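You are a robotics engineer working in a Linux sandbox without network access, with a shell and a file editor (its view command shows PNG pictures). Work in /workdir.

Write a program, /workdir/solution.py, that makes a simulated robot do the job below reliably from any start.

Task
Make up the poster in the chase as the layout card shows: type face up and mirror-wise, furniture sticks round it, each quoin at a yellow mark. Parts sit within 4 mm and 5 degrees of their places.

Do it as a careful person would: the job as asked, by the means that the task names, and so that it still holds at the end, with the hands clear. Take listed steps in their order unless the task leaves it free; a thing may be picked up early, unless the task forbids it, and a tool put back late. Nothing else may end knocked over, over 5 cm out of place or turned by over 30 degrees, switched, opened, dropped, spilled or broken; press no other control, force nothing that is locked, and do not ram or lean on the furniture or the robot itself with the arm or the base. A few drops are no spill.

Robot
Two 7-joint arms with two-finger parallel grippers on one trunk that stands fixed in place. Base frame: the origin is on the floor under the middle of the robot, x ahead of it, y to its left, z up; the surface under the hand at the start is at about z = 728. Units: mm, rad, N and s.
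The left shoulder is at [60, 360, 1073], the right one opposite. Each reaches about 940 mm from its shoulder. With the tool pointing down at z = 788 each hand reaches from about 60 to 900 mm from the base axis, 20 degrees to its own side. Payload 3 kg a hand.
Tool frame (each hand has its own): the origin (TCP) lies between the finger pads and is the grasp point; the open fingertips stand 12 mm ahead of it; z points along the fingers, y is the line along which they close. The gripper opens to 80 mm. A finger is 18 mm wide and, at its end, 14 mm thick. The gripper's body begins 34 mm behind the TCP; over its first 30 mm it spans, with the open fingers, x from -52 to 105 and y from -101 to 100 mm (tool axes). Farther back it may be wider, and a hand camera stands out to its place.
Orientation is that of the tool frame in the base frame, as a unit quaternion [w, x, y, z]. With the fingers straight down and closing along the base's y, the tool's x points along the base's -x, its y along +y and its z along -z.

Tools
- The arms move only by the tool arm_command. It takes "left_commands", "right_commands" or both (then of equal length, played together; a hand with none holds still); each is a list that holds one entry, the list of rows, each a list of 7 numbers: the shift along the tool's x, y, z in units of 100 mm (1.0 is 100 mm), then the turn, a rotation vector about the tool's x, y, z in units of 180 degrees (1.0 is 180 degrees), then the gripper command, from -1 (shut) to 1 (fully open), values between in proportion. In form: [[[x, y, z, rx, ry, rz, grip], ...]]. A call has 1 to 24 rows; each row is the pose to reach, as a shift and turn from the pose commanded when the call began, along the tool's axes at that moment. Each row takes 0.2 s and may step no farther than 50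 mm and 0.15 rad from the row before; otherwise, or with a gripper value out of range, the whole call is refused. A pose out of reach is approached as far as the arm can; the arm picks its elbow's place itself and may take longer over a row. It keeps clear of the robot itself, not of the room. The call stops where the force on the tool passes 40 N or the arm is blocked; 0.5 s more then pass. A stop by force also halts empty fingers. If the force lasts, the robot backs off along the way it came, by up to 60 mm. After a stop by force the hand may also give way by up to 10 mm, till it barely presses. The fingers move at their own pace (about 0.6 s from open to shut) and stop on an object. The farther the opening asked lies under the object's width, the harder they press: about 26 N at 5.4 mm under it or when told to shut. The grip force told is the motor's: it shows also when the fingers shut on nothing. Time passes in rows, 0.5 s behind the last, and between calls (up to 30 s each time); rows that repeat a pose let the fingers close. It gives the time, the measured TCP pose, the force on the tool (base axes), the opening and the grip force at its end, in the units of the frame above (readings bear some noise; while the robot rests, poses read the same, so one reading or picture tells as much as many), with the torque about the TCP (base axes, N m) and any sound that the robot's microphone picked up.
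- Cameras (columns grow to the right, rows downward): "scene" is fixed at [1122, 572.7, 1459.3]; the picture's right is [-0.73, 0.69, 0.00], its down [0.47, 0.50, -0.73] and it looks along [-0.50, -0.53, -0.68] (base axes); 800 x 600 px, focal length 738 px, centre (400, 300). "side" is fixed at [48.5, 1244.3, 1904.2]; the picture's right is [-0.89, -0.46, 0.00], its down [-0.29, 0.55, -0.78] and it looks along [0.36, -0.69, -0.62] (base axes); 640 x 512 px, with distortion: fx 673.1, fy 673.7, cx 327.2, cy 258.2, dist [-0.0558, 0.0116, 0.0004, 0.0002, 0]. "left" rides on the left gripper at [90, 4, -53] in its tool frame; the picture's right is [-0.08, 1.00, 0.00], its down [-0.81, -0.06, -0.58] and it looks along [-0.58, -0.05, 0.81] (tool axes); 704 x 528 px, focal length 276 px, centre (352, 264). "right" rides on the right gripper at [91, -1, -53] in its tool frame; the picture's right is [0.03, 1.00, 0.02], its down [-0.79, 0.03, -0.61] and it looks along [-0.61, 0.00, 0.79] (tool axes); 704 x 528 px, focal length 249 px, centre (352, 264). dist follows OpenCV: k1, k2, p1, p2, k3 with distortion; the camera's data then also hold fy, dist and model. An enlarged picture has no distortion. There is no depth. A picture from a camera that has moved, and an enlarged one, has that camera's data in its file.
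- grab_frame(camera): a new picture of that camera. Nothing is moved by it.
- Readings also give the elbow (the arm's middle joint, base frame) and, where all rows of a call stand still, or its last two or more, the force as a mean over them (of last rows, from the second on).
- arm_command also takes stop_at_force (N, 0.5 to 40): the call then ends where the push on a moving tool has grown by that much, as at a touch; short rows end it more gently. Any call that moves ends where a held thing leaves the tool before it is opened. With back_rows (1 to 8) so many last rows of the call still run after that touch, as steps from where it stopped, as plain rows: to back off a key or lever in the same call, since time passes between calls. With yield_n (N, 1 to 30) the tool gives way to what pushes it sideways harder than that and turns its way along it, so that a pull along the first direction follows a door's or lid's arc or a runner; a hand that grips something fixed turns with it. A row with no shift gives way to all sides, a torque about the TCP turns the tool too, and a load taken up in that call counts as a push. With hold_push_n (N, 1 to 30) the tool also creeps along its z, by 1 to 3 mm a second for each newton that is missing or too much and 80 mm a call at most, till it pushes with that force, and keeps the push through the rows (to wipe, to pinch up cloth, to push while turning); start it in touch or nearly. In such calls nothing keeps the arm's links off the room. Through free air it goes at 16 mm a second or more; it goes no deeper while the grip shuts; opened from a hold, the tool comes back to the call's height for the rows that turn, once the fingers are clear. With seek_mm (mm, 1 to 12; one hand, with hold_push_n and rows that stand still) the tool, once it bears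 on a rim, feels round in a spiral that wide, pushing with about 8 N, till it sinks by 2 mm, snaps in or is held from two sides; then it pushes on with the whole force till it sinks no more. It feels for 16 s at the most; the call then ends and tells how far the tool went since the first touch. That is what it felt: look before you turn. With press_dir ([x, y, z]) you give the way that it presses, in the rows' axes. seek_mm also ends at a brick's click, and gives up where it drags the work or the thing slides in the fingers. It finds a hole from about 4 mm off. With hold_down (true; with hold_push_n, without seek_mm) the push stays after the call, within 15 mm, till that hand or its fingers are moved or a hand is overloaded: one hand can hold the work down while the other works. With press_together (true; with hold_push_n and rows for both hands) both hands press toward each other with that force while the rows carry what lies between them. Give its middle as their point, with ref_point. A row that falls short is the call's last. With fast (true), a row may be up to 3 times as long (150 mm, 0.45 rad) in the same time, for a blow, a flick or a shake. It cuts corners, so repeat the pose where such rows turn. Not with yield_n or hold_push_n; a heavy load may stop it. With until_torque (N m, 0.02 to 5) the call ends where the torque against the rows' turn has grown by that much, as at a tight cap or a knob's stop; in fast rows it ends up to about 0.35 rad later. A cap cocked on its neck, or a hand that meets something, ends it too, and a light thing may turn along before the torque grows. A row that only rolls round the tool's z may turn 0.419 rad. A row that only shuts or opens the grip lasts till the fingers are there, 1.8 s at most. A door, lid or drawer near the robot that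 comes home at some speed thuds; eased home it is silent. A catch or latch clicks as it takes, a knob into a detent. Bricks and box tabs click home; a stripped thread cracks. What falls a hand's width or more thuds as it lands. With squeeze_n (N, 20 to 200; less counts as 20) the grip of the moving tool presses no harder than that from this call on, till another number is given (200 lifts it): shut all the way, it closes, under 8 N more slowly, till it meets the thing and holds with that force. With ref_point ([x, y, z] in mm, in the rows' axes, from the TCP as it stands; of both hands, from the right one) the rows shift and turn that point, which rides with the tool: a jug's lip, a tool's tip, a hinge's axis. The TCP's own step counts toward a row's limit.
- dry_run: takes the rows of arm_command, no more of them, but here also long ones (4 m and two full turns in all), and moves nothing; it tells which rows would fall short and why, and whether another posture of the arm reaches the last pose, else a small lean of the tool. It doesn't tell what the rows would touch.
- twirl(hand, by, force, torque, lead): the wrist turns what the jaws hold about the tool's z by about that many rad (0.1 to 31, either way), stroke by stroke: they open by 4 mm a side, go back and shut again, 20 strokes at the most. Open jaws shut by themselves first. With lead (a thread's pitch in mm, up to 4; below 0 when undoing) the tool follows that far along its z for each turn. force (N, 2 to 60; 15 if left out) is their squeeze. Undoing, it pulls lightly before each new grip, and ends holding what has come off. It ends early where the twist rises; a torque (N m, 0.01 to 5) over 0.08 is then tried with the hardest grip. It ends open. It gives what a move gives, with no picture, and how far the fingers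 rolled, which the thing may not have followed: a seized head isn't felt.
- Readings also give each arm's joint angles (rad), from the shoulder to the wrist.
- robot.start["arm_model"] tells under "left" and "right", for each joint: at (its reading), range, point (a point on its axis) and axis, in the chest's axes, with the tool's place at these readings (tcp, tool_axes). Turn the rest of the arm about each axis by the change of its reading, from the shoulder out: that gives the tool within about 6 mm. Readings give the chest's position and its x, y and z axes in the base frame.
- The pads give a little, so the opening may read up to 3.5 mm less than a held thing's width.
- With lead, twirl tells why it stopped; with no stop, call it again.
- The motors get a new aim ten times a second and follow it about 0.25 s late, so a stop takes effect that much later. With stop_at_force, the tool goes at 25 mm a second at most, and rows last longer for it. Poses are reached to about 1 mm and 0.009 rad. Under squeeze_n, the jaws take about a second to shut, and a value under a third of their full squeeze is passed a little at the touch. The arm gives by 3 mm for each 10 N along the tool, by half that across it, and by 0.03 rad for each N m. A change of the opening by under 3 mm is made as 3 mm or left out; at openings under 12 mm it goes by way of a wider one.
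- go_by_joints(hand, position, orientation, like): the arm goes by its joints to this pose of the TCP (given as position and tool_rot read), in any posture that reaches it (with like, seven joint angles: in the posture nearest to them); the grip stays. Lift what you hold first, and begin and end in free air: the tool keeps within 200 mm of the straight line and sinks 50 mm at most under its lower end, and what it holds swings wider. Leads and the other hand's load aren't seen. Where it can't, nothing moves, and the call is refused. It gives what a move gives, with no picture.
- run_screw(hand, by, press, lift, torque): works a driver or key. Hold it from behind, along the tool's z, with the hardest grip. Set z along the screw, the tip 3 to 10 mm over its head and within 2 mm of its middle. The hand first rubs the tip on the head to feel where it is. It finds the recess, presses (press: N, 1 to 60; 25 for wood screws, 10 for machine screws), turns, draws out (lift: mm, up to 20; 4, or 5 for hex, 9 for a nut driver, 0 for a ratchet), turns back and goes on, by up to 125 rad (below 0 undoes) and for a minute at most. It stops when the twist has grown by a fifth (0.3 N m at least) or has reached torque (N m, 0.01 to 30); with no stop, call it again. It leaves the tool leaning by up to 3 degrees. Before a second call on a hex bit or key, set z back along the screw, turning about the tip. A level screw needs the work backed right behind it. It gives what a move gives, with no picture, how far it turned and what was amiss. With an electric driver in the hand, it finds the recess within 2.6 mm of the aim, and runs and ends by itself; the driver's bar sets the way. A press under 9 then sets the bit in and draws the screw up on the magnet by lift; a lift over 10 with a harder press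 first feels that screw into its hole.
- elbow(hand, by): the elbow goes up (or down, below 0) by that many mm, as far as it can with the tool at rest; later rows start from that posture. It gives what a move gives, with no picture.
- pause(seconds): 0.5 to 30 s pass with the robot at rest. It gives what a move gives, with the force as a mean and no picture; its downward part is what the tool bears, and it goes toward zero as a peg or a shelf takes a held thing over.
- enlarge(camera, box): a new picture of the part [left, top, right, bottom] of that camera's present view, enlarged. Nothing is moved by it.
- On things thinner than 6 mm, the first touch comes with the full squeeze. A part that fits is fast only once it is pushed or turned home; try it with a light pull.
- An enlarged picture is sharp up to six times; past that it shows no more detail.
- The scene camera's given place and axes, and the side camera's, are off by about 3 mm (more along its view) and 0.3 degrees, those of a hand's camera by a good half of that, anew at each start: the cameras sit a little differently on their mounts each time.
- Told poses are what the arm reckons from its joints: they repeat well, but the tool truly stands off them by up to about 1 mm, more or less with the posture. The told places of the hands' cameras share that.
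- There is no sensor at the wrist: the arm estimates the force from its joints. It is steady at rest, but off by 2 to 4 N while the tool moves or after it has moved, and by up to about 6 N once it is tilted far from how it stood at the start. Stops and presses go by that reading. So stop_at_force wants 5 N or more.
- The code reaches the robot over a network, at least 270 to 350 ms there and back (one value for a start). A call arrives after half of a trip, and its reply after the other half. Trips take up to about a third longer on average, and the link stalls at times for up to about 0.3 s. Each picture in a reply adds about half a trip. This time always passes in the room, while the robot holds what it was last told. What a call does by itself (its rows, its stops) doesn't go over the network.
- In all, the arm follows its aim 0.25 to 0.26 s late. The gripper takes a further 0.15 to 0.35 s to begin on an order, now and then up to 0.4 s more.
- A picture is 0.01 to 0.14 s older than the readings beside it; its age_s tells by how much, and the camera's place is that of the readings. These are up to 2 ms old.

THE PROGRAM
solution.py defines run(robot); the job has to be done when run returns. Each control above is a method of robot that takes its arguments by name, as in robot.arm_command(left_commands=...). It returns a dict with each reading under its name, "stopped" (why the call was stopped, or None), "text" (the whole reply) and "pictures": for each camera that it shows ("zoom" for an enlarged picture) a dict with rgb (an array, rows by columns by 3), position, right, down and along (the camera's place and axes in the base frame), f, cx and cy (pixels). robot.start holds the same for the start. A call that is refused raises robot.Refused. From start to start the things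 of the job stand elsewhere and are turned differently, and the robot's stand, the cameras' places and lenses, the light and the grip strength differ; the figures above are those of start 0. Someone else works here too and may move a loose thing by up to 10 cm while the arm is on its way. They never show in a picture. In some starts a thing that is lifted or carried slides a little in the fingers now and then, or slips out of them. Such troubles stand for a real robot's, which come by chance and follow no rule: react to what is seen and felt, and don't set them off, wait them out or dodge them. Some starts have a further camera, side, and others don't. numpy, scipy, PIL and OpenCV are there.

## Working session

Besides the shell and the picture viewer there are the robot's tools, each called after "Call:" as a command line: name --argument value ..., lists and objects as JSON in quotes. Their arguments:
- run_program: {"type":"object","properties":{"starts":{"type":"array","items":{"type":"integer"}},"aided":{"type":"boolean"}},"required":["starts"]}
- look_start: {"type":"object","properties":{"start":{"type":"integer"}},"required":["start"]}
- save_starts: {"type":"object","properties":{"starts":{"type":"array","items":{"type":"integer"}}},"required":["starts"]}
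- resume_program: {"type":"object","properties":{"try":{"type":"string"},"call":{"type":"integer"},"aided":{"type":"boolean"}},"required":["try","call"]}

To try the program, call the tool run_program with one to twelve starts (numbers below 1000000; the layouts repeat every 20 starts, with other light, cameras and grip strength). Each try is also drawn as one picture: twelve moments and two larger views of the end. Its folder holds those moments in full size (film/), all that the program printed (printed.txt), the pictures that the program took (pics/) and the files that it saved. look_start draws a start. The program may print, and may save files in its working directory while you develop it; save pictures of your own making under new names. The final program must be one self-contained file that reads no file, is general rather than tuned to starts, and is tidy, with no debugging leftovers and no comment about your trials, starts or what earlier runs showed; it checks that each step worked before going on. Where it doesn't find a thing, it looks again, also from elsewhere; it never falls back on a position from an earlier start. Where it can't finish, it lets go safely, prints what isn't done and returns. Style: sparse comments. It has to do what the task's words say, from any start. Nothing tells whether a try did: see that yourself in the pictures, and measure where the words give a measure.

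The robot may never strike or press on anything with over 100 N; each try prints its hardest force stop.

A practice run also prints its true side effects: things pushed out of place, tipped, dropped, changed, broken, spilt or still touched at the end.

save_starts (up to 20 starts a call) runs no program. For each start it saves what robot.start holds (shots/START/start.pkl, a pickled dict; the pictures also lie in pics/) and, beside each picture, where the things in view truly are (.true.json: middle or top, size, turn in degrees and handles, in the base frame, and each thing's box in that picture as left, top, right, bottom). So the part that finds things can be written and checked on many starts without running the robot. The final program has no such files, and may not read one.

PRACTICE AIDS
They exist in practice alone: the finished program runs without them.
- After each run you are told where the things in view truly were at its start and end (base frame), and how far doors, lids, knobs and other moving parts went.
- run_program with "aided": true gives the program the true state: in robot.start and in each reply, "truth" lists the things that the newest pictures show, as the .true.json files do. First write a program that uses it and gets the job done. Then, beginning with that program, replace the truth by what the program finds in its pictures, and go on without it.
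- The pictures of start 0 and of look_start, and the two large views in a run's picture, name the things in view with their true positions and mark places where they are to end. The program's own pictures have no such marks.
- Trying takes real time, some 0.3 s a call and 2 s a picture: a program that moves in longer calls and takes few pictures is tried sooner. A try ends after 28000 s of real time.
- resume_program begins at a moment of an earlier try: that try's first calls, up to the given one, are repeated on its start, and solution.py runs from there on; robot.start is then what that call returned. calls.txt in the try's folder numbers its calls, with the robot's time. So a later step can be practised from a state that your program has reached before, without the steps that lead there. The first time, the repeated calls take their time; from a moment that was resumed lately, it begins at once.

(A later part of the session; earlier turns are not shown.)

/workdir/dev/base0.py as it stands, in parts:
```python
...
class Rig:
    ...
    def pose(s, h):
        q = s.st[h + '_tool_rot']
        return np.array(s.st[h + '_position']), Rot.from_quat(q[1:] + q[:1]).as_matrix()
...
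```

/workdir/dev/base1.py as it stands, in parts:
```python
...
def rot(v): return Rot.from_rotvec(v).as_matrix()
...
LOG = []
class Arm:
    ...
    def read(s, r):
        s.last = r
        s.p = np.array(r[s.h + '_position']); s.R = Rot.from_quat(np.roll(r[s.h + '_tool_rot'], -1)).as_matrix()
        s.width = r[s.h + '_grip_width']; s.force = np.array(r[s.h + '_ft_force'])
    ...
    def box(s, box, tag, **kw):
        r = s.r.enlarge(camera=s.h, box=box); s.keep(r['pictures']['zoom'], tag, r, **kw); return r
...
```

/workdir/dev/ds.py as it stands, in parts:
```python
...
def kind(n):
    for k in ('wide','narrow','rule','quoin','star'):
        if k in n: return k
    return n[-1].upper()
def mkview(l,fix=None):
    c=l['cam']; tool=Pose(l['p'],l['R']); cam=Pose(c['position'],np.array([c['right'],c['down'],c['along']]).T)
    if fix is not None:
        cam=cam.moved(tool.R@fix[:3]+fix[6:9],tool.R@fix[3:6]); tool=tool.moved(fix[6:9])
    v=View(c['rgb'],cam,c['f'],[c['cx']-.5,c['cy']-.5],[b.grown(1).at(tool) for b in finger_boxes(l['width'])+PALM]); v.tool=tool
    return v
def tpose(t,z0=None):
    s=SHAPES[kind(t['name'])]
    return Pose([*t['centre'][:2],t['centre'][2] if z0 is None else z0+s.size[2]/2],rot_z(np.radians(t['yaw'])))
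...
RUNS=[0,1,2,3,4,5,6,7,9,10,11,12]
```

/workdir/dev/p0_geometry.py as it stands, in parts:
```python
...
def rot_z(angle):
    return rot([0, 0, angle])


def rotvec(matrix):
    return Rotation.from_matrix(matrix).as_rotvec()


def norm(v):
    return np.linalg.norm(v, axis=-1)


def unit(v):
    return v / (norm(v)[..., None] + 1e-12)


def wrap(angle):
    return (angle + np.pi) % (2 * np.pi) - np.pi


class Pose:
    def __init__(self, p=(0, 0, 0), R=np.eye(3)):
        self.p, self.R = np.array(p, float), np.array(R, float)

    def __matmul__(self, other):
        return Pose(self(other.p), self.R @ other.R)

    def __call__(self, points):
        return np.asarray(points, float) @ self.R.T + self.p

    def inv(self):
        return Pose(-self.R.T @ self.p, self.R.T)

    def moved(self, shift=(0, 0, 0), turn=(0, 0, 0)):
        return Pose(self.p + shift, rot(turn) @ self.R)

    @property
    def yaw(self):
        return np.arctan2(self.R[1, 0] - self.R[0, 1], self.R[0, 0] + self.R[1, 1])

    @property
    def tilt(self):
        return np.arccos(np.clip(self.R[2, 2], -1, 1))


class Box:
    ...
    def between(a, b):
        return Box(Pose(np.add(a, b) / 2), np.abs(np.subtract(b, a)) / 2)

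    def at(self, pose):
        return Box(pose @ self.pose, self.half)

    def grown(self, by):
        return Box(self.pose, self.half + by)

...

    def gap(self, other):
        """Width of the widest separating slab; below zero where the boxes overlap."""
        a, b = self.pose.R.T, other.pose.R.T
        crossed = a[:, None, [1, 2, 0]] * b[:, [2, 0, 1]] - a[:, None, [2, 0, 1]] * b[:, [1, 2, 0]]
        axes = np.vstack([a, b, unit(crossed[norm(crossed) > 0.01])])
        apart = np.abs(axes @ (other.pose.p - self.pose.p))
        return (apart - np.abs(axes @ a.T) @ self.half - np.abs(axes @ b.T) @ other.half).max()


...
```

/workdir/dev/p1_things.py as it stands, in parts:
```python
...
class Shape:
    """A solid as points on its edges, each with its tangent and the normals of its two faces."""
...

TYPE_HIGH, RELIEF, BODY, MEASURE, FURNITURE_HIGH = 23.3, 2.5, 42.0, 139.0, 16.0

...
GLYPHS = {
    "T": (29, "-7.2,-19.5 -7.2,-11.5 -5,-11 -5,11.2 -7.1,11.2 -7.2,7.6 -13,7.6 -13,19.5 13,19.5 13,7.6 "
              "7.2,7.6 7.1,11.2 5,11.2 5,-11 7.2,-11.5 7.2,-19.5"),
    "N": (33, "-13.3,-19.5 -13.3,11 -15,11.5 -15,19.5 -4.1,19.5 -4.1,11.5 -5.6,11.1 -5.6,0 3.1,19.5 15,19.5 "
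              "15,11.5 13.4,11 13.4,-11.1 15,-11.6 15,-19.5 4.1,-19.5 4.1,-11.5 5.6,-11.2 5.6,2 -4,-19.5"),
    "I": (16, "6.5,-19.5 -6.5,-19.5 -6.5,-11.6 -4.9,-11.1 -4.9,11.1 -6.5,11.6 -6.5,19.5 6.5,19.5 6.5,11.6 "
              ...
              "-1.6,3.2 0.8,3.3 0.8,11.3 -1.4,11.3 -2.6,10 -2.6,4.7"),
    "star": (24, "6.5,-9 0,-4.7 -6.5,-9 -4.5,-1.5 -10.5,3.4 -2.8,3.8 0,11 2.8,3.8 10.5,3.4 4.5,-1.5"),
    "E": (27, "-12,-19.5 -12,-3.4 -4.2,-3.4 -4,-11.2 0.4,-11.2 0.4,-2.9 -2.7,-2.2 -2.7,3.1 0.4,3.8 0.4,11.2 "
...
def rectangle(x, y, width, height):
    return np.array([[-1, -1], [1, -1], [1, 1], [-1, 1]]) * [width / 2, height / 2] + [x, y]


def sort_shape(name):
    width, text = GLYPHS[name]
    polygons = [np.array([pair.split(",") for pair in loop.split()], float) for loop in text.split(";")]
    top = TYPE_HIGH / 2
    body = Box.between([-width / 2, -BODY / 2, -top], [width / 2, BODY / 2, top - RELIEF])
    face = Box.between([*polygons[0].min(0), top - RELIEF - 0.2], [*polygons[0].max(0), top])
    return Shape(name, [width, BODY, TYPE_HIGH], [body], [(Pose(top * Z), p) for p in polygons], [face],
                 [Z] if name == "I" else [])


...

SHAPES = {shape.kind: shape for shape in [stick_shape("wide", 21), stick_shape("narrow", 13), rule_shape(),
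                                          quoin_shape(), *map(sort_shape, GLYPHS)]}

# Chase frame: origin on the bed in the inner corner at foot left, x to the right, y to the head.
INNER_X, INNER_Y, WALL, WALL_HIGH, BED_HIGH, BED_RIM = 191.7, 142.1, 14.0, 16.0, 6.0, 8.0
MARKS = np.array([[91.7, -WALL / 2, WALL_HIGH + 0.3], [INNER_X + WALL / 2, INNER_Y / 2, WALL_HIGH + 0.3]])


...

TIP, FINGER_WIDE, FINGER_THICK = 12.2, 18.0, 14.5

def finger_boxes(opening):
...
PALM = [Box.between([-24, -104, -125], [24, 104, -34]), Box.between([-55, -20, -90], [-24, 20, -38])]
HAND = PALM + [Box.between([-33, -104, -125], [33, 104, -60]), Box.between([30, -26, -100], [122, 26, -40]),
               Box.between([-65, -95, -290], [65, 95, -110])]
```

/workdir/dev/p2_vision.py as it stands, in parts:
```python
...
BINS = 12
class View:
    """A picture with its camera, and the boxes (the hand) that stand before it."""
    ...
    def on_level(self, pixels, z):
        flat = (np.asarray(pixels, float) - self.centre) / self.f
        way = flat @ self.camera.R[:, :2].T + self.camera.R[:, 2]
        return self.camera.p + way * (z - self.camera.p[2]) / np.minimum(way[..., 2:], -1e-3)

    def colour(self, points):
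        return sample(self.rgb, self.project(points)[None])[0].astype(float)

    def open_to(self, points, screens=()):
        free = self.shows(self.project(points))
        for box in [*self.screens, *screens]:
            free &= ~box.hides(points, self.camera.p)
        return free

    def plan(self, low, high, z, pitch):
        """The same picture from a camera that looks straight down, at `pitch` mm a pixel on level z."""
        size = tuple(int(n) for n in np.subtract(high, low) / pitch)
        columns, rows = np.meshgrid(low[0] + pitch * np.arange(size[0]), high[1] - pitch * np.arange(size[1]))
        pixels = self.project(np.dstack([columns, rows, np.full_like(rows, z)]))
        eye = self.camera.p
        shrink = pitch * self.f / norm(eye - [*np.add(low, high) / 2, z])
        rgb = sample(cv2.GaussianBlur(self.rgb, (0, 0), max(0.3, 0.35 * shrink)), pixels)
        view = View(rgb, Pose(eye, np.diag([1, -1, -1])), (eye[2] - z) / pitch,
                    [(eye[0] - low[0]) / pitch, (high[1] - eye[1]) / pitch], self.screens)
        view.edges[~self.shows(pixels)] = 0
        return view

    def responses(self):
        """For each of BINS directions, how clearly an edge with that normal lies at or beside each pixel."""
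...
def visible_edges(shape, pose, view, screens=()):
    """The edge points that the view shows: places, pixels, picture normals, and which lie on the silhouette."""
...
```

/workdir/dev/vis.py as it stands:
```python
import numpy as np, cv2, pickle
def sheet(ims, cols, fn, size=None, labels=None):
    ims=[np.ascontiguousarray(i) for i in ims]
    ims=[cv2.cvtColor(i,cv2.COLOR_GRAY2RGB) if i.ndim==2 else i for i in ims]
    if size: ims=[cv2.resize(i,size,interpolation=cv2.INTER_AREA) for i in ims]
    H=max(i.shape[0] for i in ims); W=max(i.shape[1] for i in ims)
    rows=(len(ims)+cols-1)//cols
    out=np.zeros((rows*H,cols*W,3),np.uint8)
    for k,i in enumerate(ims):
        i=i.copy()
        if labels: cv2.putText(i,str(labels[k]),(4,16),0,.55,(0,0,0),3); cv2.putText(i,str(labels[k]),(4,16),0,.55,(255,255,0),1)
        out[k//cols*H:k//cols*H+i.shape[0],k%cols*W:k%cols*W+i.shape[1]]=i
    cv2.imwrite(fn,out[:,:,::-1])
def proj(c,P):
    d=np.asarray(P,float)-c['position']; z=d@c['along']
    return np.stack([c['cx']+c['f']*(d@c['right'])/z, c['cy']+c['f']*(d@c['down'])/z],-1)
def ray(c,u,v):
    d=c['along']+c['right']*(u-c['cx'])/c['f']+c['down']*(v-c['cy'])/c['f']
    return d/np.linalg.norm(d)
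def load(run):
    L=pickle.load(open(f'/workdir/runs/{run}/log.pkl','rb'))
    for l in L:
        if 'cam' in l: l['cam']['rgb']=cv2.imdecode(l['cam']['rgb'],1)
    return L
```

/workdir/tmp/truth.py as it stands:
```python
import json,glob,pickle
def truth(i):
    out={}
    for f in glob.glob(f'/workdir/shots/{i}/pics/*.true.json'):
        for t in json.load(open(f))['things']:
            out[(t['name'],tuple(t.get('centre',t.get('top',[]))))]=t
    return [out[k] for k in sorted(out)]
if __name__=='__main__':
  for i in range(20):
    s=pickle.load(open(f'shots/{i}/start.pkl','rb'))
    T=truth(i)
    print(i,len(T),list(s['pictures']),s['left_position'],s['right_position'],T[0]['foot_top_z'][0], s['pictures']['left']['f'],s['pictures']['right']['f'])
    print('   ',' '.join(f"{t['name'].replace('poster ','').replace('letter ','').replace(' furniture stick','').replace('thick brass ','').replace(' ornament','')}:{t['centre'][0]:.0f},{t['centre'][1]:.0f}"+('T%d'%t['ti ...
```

View /workdir/tmp/a.png

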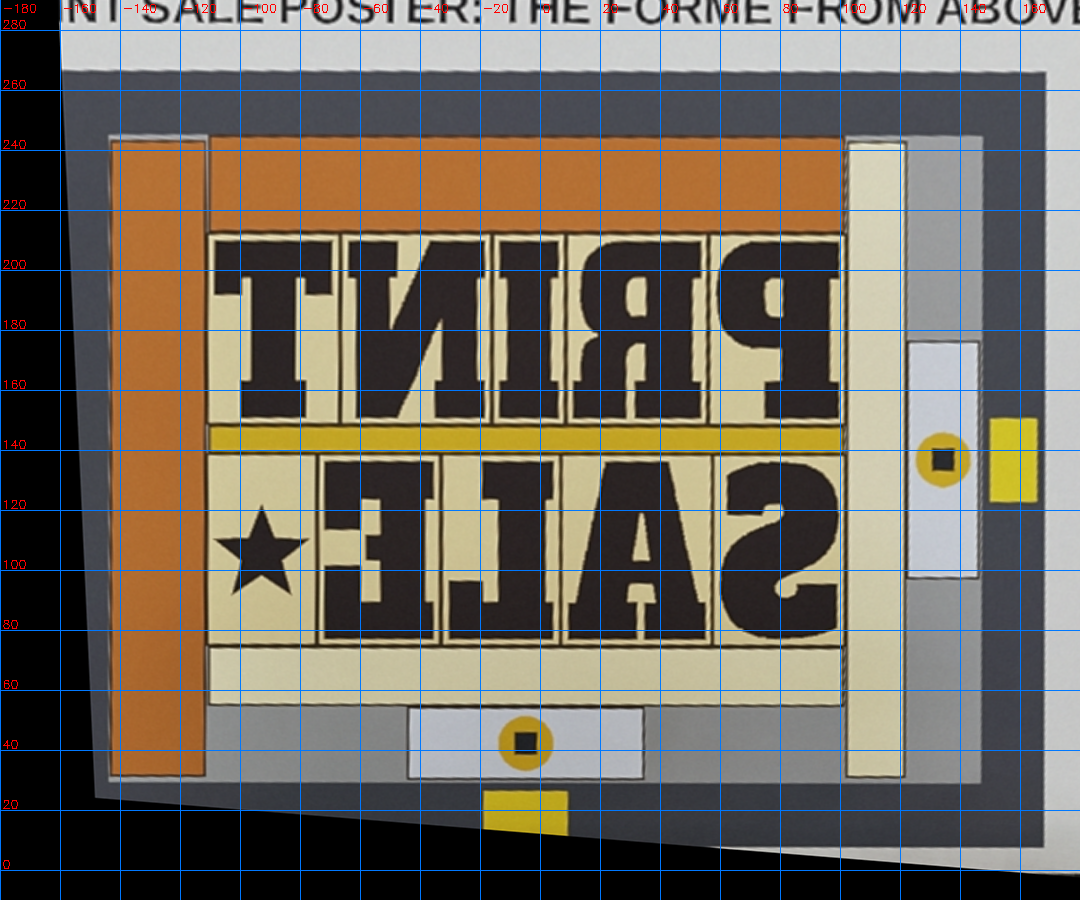

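```bash
cd /workdir && python3 - <<'E'
s=open('dev/p1_things.py').read()
s=s.replace("23.3, 2.5, 42.0","23.3, 2.4, 42.0")
s=s.replace('"6.5,-9 0,-4.7 -6.5,-9 -4.5,-1.5 -10.5,3.4 -2.8,3.8 0,11 2.8,3.8 10.5,3.4 4.5,-1.5"','"6.5,-9.5 0,-5.1 -6.5,-9.5 -4.4,-1.9 -10.4,2.8 -2.8,3.1 0,10.5 2.8,3.1 10.4,2.8 4.4,-1.9"')
a=s.index("def sort_shape"); b=s.index("SHAPES = ")
s=s[:a]+'''def glyph(name):
    return [np.array([pair.split(",") for pair in loop.split()], float) for loop in GLYPHS[name][1].split(";")]


def type_shape(kind, width, depth, relief, polygons, symmetries):
    top = TYPE_HIGH / 2
    body = Box.between([-width / 2, -depth / 2, -top], [width / 2, depth / 2, top - relief])
    face = Box.between([*polygons[0].min(0), top - relief - 0.2], [*polygons[0].max(0), top])
    outlines = [(Pose(top * Z), polygon) for polygon in polygons]
    return Shape(kind, [width, depth, TYPE_HIGH], [body], outlines, [face], symmetries)


def stick_shape(kind, width):
    size = np.array([MEASURE, width, FURNITURE_HIGH])
    return Shape(kind, size, [Box(Pose(), size / 2)], symmetries=[Z, X, Y])


def quoin_shape():
    size, turn = np.array([52, 16, 16.3]), np.arange(12) * np.pi / 6
    slots = [(Pose(size / 2 * Z), rectangle(x, 0, 20, 1.2)) for x in (-16, 16)]
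    nut = [(Pose((size / 2 + 0.5) * Z), polygon)
           for polygon in (6.1 * np.c_[np.cos(turn), np.sin(turn)], rectangle(0, 0, 5, 5))]
    return Shape("quoin", size, [Box(Pose(), size / 2)], slots + nut, symmetries=[Z])


'''+s[b:]
a=s.index("SHAPES = "); b=s.index("# Chase frame")
s=s[:a]+'''SHAPES = {shape.kind: shape for shape in [
    stick_shape("wide", 21), stick_shape("narrow", 13), quoin_shape(),
    type_shape("rule", MEASURE, 6, 3.5, [rectangle(0, 0, MEASURE, 2.5)], [Z]),
    *(type_shape(name, GLYPHS[name][0], BODY, 2.4, glyph(name), [Z] * (name == "I")) for name in GLYPHS)]}
STOCK = [*SHAPES, "wide", "narrow", "quoin"]

'''+s[b:]
s=s.replace("TYPE_HIGH, RELIEF, BODY, MEASURE, FURNITURE_HIGH = 23.3, 2.4, 42.0","TYPE_HIGH, BODY, MEASURE, FURNITURE_HIGH = 23.3, 42.0")
s=s.replace('''TIP, FINGER_WIDE''','''# Card frame: origin on the table under the middle of its front edge. It leans back and shows the chase enlarged.
CARD_FACE, CARD_SCALE = Pose([0, 0, 2.5], rot(np.pi / 3 * X)), 1.518
DRAWING = CARD_FACE @ Pose([-144.5, 29.2, 0])
CARD_MARK = DRAWING(CARD_SCALE * MARKS[0] * [1, 1, 0])


def card_shape():
    drawn = [rectangle(INNER_X / 2, INNER_Y / 2, INNER_X + rim, INNER_Y + rim) for rim in (0, 2 * WALL)]
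    drawn += [rectangle(*MARKS[0, :2], 18, 10), rectangle(*MARKS[1, :2], 10, 18),
              rectangle(MARKS[0, 0], 8.5, 52, 16)]
    outlines = [(CARD_FACE, rectangle(0, 152.5, 425, 305))] + [(DRAWING, CARD_SCALE * p) for p in drawn]
    board = Box.between([-213, 0, -120], [213, 306, 0]).at(CARD_FACE)
    return Shape("card", [425, 305, 264], [], outlines, [board])


CARD = card_shape()

TIP, FINGER_WIDE''')
open('dev/p1_things.py','w').write(s)
s=open('dev/p2_vision.py').read()
s+='''def search(shape, batches, view, centre, radius, depth=np.inf, count=1):
    """For each batch of orientations, the `count` best matching poses at the height of `centre` and near it.

    Only edges down to `depth` under the top are used. Gives (score, pose) pairs.
    """
    level = centre[2] + (0 if np.isinf(depth) else np.abs(batches[0][0][2]) @ shape.size / 2 - 1)
    pitch, span = 1.2, radius + norm(shape.size) / 2 + 12
    plan = view.plan(centre[:2] - span, centre[:2] + span, level, pitch)
    maps, n = plan.responses(), 2 * int(radius / pitch) + 1
    found = []
    for turns in batches:
        best, which = np.zeros((n, n), np.uint16), np.zeros((n, n), np.uint16)
        for index, turn in enumerate(turns):
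            points, pixels, normals, _ = visible_edges(shape, Pose(centre, turn), plan)
            used = np.flatnonzero(points[:, 2] > points[:, 2].max() - depth)
            used = used[np.linspace(0, len(used) - 1, 80).astype(int)]
            bins = np.rint(np.arctan2(*normals[used].T[::-1]) * BINS / np.pi).astype(int) % BINS
            corners = np.clip(np.rint(pixels[used]).astype(int) - n // 2, 0, plan.extent - n)
            total = np.zeros((n, n), np.uint16)
            for k, (u, v) in zip(bins, corners):
                total += maps[k][v:v + n, u:u + n]
            which[total > best] = index
            best = np.maximum(best, total)
        shifts = np.dstack([*np.meshgrid(np.arange(n) - n // 2, n // 2 - np.arange(n)), np.zeros((n, n))]) * pitch
        for _ in range(count):
            peak = np.unravel_index(best.argmax(), best.shape)
            turn = turns[which[peak]]
            found.append((best[peak] / 8000, Pose(centre + shifts[peak], turn)))
            best[(np.abs((shifts - shifts[peak]) @ turn) < shape.size * 0.4 + 1).all(-1)] = 0
    return found


def yellow_spots(view):
    r, g, b = cv2.split(cv2.blur(view.rgb, (3, 3)).astype(np.float32))
    yellow = (g - b > 0.18 * g + 15) & (g > 0.72 * r) & (r > 0.85 * g)
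    _, _, stats, centres = cv2.connectedComponentsWithStats(yellow.astype(np.uint8))
    return centres[(stats[:, 4] > 30) & (stats[:, 4] > 0.45 * stats[:, 2] * stats[:, 3])]


'''
s=s.replace('''[(eye[0] - low[0]) / pitch, (high[1] - eye[1]) / pitch], self.screens)''','''[(eye[0] - low[0]) / pitch, (high[1] - eye[1]) / pitch])''')
open('dev/p2_vision.py','w').write(s)
E
cat > tmp/t2.py <<'E'
exec(open('dev/ds.py').read())
import collections
def yaws(shape):
    span=np.pi*(1 if len(shape.symmetries)>1 else 2); n=int(span*norm(shape.size[:2])/2/2.4)
    return [rot_z(a) for a in np.arange(n)*span/n]
good=collections.defaultdict(list); bad=collections.defaultdict(list)
for r in RUNS[:6]:
    L=load(f'006_start{r}'); T=truth(r); z0=T[0]['foot_top_z'][0]
    V=[mkview(l) for l in L if l['tag']=='survey']; t0=time.time()
    for v in V:
        c=v.on_level(v.extent/2,z0)
        for s in SHAPES.values():
            F=search(s,[yaws(s)],v,c+[0,0,s.size[2]/2],260,4,4)
            mine=[tpose(t,z0) for t in T if kind(t['name'])==s.kind]
            for p in mine:
                if v.open_to(s.box.at(p).corners()).all() and np.abs(p.p-c).max()<260:
                    hit=[(k,round(sc,2)) for k,(sc,q) in enumerate(F) if norm(q.p-p.p)<8]
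                    good[s.kind].append(hit[0] if hit else (9,0))
            bad[s.kind].append(max(sc for sc,q in F if all(norm(q.p-p.p)>8 for p in mine)))
    print(r,time.time()-t0)
for k in good: g=np.array(good[k]); print(k,np.bincount(g[:,0].astype(int)),np.sort(g[:,1])[[0,1,len(g)//2]],np.sort(bad[k])[[len(bad[k])//2,-1]])
E
python3 tmp/t2.py
```

```text
0 11.464096546173096
1 11.301045894622803
2 10.958988428115845
3 11.023292541503906
4 10.928980827331543
5 11.238678693771362
quoin [8 3] [0.68 0.69 0.75] [0.69 0.8 ]
T [12] [0.74 0.76 0.78] [0.62 0.7 ]
N [8] [0.74 0.76 0.79] [0.61 0.64]
R [11  1] [0.75 0.76 0.78] [0.68 0.78]
P [11] [0.76 0.78 0.8 ] [0.73 0.79]
star [11] [0.74 0.76 0.79] [0.53 0.58]
E [9] [0.74 0.76 0.77] [0.68 0.73]
L [10] [0.74 0.76 0.77] [0.66 0.76]
A [11] [0.73 0.74 0.76] [0.61 0.66]
S [12] [0.74 0.76 0.78] [0.6  0.66]
I [12] [0.74 0.78 0.8 ] [0.68 0.74]
wide [11 10] [0.85 0.87 0.89] [0.75 0.84]
narrow [10  9] [0.83 0.83 0.89] [0.79 0.84]
rule [4 2 0 2 0 0 0 0 0 2] [0.  0.  0.8] [0.79 0.84]
```

```bash
cd /workdir && df -h . | tail -1; du -sh runs; ls runs/006_start3 runs/006_start3/pics | head -24; ls runs/006_start3/pics | wc -l; head -c 900 runs/006_start3/calls.txt; python3 - <<'E'
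import pickle
L=pickle.load(open('/workdir/runs/006_start3/log.pkl','rb')); print(len(L))
E
grep -h -i -A3 "dry\|fall short" runs/00[2-5]*/printed.txt | head -20 | cut -c1-400
```

```text
/dev/vda        252G  2.2G   79G   3% /
677M	runs
runs/006_start3:
calls.txt
film
film.png
log.pkl
pics
printed.txt
solution.py

runs/006_start3/pics:
000_left.json
000_left.png
000_right.json
000_right.png
000_scene.json
000_scene.png
000_side.json
000_side.png
005_zoom.json
005_zoom.png
007_zoom.json
007_zoom.png
010_zoom.json
010_zoom.png
122
1 3.1 s arm_command
2 5.2 s arm_command
3 7.4 s arm_command
4 7.7 s enlarge
5 9.9 s arm_command
6 10.2 s enlarge
7 12.1 s arm_command
8 12.4 s enlarge
9 17.3 s arm_command
10 17.6 s enlarge
11 21.7 s arm_command
12 22.0 s enlarge
13 27.8 s arm_command
14 29.0 s arm_command
15 31.6 s arm_command
16 31.9 s enlarge
17 34.1 s arm_command
18 34.4 s enlarge
19 36.5 s arm_command
20 36.8 s enlarge
21 41.0 s arm_command
22 41.3 s enlarge
23 45.4 s arm_command
24 45.7 s enlarge
25 51.7 s arm_command
26 52.9 s arm_command
27 56.2 s arm_command
28 56.5 s enlarge
29 57.9 s arm_command
30 59.7 s arm_command
31 61.8 s arm_command
32 63.5 s arm_command
33 63.8 s enlarge
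34 65.5 s arm_command
35 65.9 s enlarge
36 67.5 s arm_command
37 68.6 s arm_command
38 71.2 s arm_command
39 72.6 s arm_command
40 73.8 s arm_command
41 76.6 s arm_command
42 76.9 s enlarge
43 78.4 s arm_command
44 80.0 s arm_command
4557
left hand would fall short: row 2 (row 2: the arm is stretched; short by 589.0 mm and 0.0 rad; no clear posture reaches the last pose from here) ['stopped', 'text', 'left hand would fall short', 'pictures']
['Refused', 'start']
```

```bash
cd /workdir && python3 - <<'E'
s=open('dev/p0_geometry.py').read()
a=s.index("    def gap(self, other)")
s=s[:a].rstrip()+'''


def separations(boxes, others):
    """For each pair of boxes and each axis that may part them: the axis, their distance and the least that parts."""
    a, b = np.broadcast_arrays(np.array([box.pose.R.T for box in boxes])[:, None],
                               np.array([box.pose.R.T for box in others]))
    crossed = np.cross(a[:, :, :, None], b[:, :, None]).reshape(*a.shape[:2], 9, 3)
    axes = np.concatenate([a, b, np.where(norm(crossed)[..., None] > 0.01, unit(crossed), Z)], 2)
    between = np.array([box.pose.p for box in boxes])[:, None] - [box.pose.p for box in others]
    least = (np.abs(axes @ a.swapaxes(2, 3)) @ np.array([box.half for box in boxes])[:, None, :, None]
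             + np.abs(axes @ b.swapaxes(2, 3)) @ np.array([box.half for box in others])[..., None])
    return axes, (axes @ between[..., None])[..., 0], least[..., 0]


def clearance(boxes, others, shifts=np.zeros(3)):
    """The least gap to the others after each of the shifts; below zero where they overlap."""
    axes, apart, least = separations(boxes, others)
    return (np.abs(apart + np.inner(shifts, axes)) - least).max(-1).min((-1, -2))


def standoff(boxes, others, way=Z):
    """Where the boxes, coming in against `way`, first meet the others; below zero if they get to their place."""
    axes, apart, least = separations(boxes, others)
    rate = axes @ way + 1e-9
    a, b = (least - apart) / rate, (-least - apart) / rate
    first, last = np.maximum(a, b).min(-1), np.minimum(a, b).max(-1)
    return first[first > last].max(initial=-1e3)


'''
s=s.replace('''def rotvec(matrix):''','''def turn_between(a, b):
    axis = np.cross(a, b)
    return unit(axis) * np.arctan2(norm(axis), a @ b)


def rotvec(matrix):''')
s=s.replace('''    @property
    def tilt(self):
        return np.arccos(np.clip(self.R[2, 2], -1, 1))
''','').replace('''self.R[1, 1])



class Box''','''self.R[1, 1])


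class Box''')
open('dev/p0_geometry.py','w').write(s)
s=open('dev/p1_things.py').read()
a=s.index("TIP, FINGER_WIDE")
hand=s[a:]; open('dev/p1_things.py','w').write(s[:a]+'\n')
open('dev/p3_arm.py','w').write('''# ---------------------------------------------------------------- the arms

DOWN = np.diag([-1.0, 1.0, -1.0])
UPPER_ARM, FOREARM, WRIST_OFFSET, WRIST_TO_TCP = 326.6, 392.8, 88.0, 207.0
'''+hand.rstrip()+'''


def tool_pose(position, yaw, lean=(0, 0, 0)):
    return Pose(position, rot(lean) @ rot_z(yaw) @ DOWN)


def yaw_and_lean(tool):
    lean = turn_between(-Z, tool.R[:, 2])
    return Pose(R=rot(-lean) @ tool.R @ DOWN).yaw, lean


class Setback(Exception):
    """A step did not come out as planned."""


class Arm:
    def __init__(self, robot, name):
        self.robot, self.name, self.side = robot, name, 1 if name == "left" else -1
        self.shoulder = np.array([60, 360 * self.side, 1073])
        self.home = tool_pose([380, 470 * self.side, 1020], 0)
        self.read(robot.start)
        self.aim, self.readings, self.opening = self.pose, 1, 80
        picture = robot.start["pictures"][name]
        self.mount, self.correction = self.pose.inv() @ camera_pose(picture), Pose()
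        self.f, self.extent = picture["f"], np.array(picture["rgb"].shape[1::-1])
        self.load, self.hold = None, None

    def read(self, reply):
        turn = Rotation.from_quat(np.roll(reply[self.name + "_tool_rot"], -1))
        self.pose = Pose(reply[self.name + "_position"], turn.as_matrix())
        self.width = reply[self.name + "_grip_width"]

    def posture(self, tool):
        """With the elbow up: the stretch from shoulder to wrist, and the last joint's turn from mid-range."""
        x, y, z = tool.R.T
        flange, elbow = tool.p - WRIST_TO_TCP * z - self.shoulder, np.zeros(3)
        for _ in range(3):
            out = unit(flange - elbow - (flange - elbow) @ z * z)
            wrist = flange - WRIST_OFFSET * out
            stretch, along = norm(wrist), unit(wrist)
            foot = (stretch ** 2 + UPPER_ARM ** 2 - FOREARM ** 2) / (2 * stretch)
            elbow = foot * along + np.sqrt(max(UPPER_ARM ** 2 - foot ** 2, 0)) * unit(Z - along[2] * along)
        return stretch, wrap(np.arctan2(-out @ y, -out @ x) + self.side * np.pi / 4)

    def reaches(self, tool):
        stretch, roll = self.posture(tool)
        return 190 < stretch < 708 and abs(roll) < 2.72

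    def line(self, start, end, step, turn_step=0.13):
        """Poses along a straight way, turning the way round that the wrist allows."""
        (yaw, lean), (last_yaw, last_lean) = yaw_and_lean(start), yaw_and_lean(end)
        before, after = (self.posture(tool)[1] + np.arctan2(*(tool.p - self.shoulder)[1::-1])
                         for tool in (start, end))
        turn = after - before + wrap(last_yaw - yaw - after + before)
        count = 1 + int(max(norm(end.p - start.p) / step, (abs(turn) + norm(last_lean - lean)) / turn_step))
        return [tool_pose(start.p + k * (end.p - start.p), yaw + k * turn, lean + k * (last_lean - lean))
                for k in np.arange(1, count + 1) / count]

    def play(self, poses, **options):
        """Runs the poses as rows; gives the reason if the robot stopped early."""
        for first in range(0, len(poses), 24):
            batch = poses[first:first + 24]
            steps = [self.aim.inv() @ pose for pose in batch]
            rows = [np.r_[step.p / 100, rotvec(step.R) / np.pi, self.opening / 40 - 1].tolist() for step in steps]
            reply = self.robot.arm_command(**{self.name + "_commands": [rows]}, **options)
            self.read(reply)
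            # Rows count from the robot's own aim, which is not told: it is estimated from the readings.
            miss, twist = self.pose.p - batch[-1].p, rotvec(self.pose.R @ batch[-1].R.T)
            astray = norm(miss) > 2 or norm(twist) > 0.02
            if astray or reply["stopped"]: LOG("   play", self.name, reply["stopped"], miss, twist)  #DBG
            self.readings = 0 if reply["stopped"] else 1 if astray else min(self.readings + 1, 5)
            self.aim = batch[-1].moved(miss / max(self.readings, 1), twist / max(self.readings, 1))
            if reply["stopped"] or norm(miss) > 12 or norm(twist) > 0.1:
                return reply["stopped"] or "the arm fell short"
            if astray and poses[first + 24:]:
                return self.play(self.line(self.aim, batch[-1], 10) + poses[first + 24:], **options)
        return None

    def move(self, *targets, step=45, **options):
        legs = zip([self.aim, *targets], targets)
        return self.play([pose for start, end in legs for pose in self.line(start, end, step)], **options)

    def go(self, *targets, step=45, **options):
        stopped = self.move(*targets, step=step, **options)
        if stopped:
            raise Setback(stopped)

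    def feel(self, target):
        """Creeps to the target; true if something was met on the way."""
        return bool(self.move(target, step=1.8, stop_at_force=8))

    def grip(self, opening):
        self.opening = float(np.clip(opening, 0, 80))
        self.play([self.aim] * 3)

    def boxes(self, tool, opening, margin):
        return ([box.grown(margin).at(tool) for box in finger_boxes(opening)]
                + [box.grown(3).at(tool) for box in HAND])

    def look(self, points):
        """A picture of as much of the points' surroundings as the hand's camera sees."""
        local = (self.pose @ self.mount).inv()(points)
        pixels = self.extent / 2 + self.f * local[:, :2] / np.maximum(local[:, 2:], 5)
        low, high = np.clip(pixels.min(0), 0, self.extent - 120), np.clip(pixels.max(0), 120, self.extent)
        box = [int(edge) for edge in (*low, *np.maximum(high, low + 120))]
        picture = self.robot.enlarge(camera=self.name, box=box)["pictures"]["zoom"]
        screens = [box.grown(1).at(self.pose) for box in finger_boxes(self.width) + PALM]
        return View(picture["rgb"], camera_pose(picture) @ self.correction, picture["f"],
                    [picture["cx"] - 0.5, picture["cy"] - 0.5], screens)


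def camera_pose(picture):
    axes = np.transpose([picture["right"], picture["down"], picture["along"]])
    return Pose(picture["position"], rot(rotvec(axes)))


''')
E
cat runs/006_start3/pics/005_zoom.json | head -c 700; echo; cat > tmp/t3.py <<'E'
exec(open('dev/ds.py').read())
import collections
# wrist model against the joints; colours of things
class A(Arm):
    def __init__(s,name): s.side=1 if name=='left' else -1; s.shoulder=np.array([60,360*s.side,1073])
err=[];C=collections.defaultdict(list);sizes=set()
for r in RUNS:
    L=load(f'006_start{r}'); T=truth(r); z0=T[0]['foot_top_z'][0]
    for l in L:
        sizes.add(l['cam']['rgb'].shape)
        a=A(l['hand']); d,roll=a.posture(Pose(l['p'],l['R'])); err.append(wrap(a.side*roll-.785-l['joints'][6]))
        if l['tag'] in('survey','pre'):
            v=mkview(l)
            for t in (T if l['tag']=='survey' else l['truth']):
                s=SHAPES[kind(t['name'])]; p=tpose(t)
                if t['tilt']: continue
                P=p(np.array([[x,y,.5] for x in np.linspace(-.4,.4,7) for y in (-.15,0,.15)])*s.size)
                if v.open_to(P).all(): C[s.kind if len(s.kind)>1 else 'letter'].append(np.median(v.colour(P),0))
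            if l['tag']=='survey': C['table'].append(np.median(v.rgb.reshape(-1,3),0))
        if l['tag']=='chase':
            g=l['cam']['rgb'].astype(float); m=(np.ptp(g,axis=2)<.14*g.max(2))&(g[...,1]<g[...,0]*1.06)&(g[...,1]>90); C['floor'].append(np.median(g[m],0))
print(np.percentile(err,[0,5,50,95,100]),list(sizes)[:5])
for k,c in C.items():
    c=np.array(c); s=c.sum(1)
    print(k,len(c),'r-b',np.percentile((c[:,0]-c[:,2])/s,[0,3,50,97,100]).round(3),'r-g',(100*np.percentile((c[:,0]-c[:,1])/s,[0,3,50,97,100])),'sum',np.percentile(s,[0,50,100]))
E
python3 tmp/t3.py
```

```text
{"position": [550.3, 350.0, 1090.0], "right": [-0.0427, 0.9962, -0.0761], "down": [0.9425, 0.0654, 0.3279], "along": [0.3316, -0.0577, -0.9416], "f": 415.7, "cx": 352.0, "cy": 395.4, "age_s": 0.019}
[-0.67 -0.38 -0.2   0.01  0.07] [(528, 704, 3)]
letter 337 r-b [0.   0.02 0.12 0.27 0.35] r-g [-2.2   1.39  7.05 18.28 27.08] sum [ 47. 214. 583.]
quoin 40 r-b [-0.01 -0.    0.03  0.17  0.21] r-g [-1.88 -0.81  1.82  6.7   8.56] sum [176.  414.5 761. ]
star 37 r-b [-0.02  0.03  0.17  0.32  0.36] r-g [-6.8   0.54  6.77 16.81 18.18] sum [158. 373. 572.]
table 48 r-b [-0.03 -0.02  0.01  0.06  0.08] r-g [-6.33 -5.81 -2.66  1.27  3.44] sum [255.  372.5 519. ]
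floor 72 r-b [-0.03 -0.02  0.01  0.04  0.04] r-g [-1.91 -1.8   0.09  2.7   2.8 ] sum [293.  448.5 731. ]
narrow 78 r-b [0.04 0.04 0.1  0.16 0.18] r-g [-2.01 -1.47  3.01  7.91  9.05] sum [359. 578. 718.]
rule 42 r-b [0.06 0.09 0.26 0.51 0.57] r-g [-1.39 -0.49  9.16 19.24 22.22] sum [143. 330. 680.]
wide 63 r-b [0.14 0.15 0.26 0.35 0.4 ] r-g [ 4.53  6.03 14.2  23.38 26.94] sum [259. 422. 571.]
```

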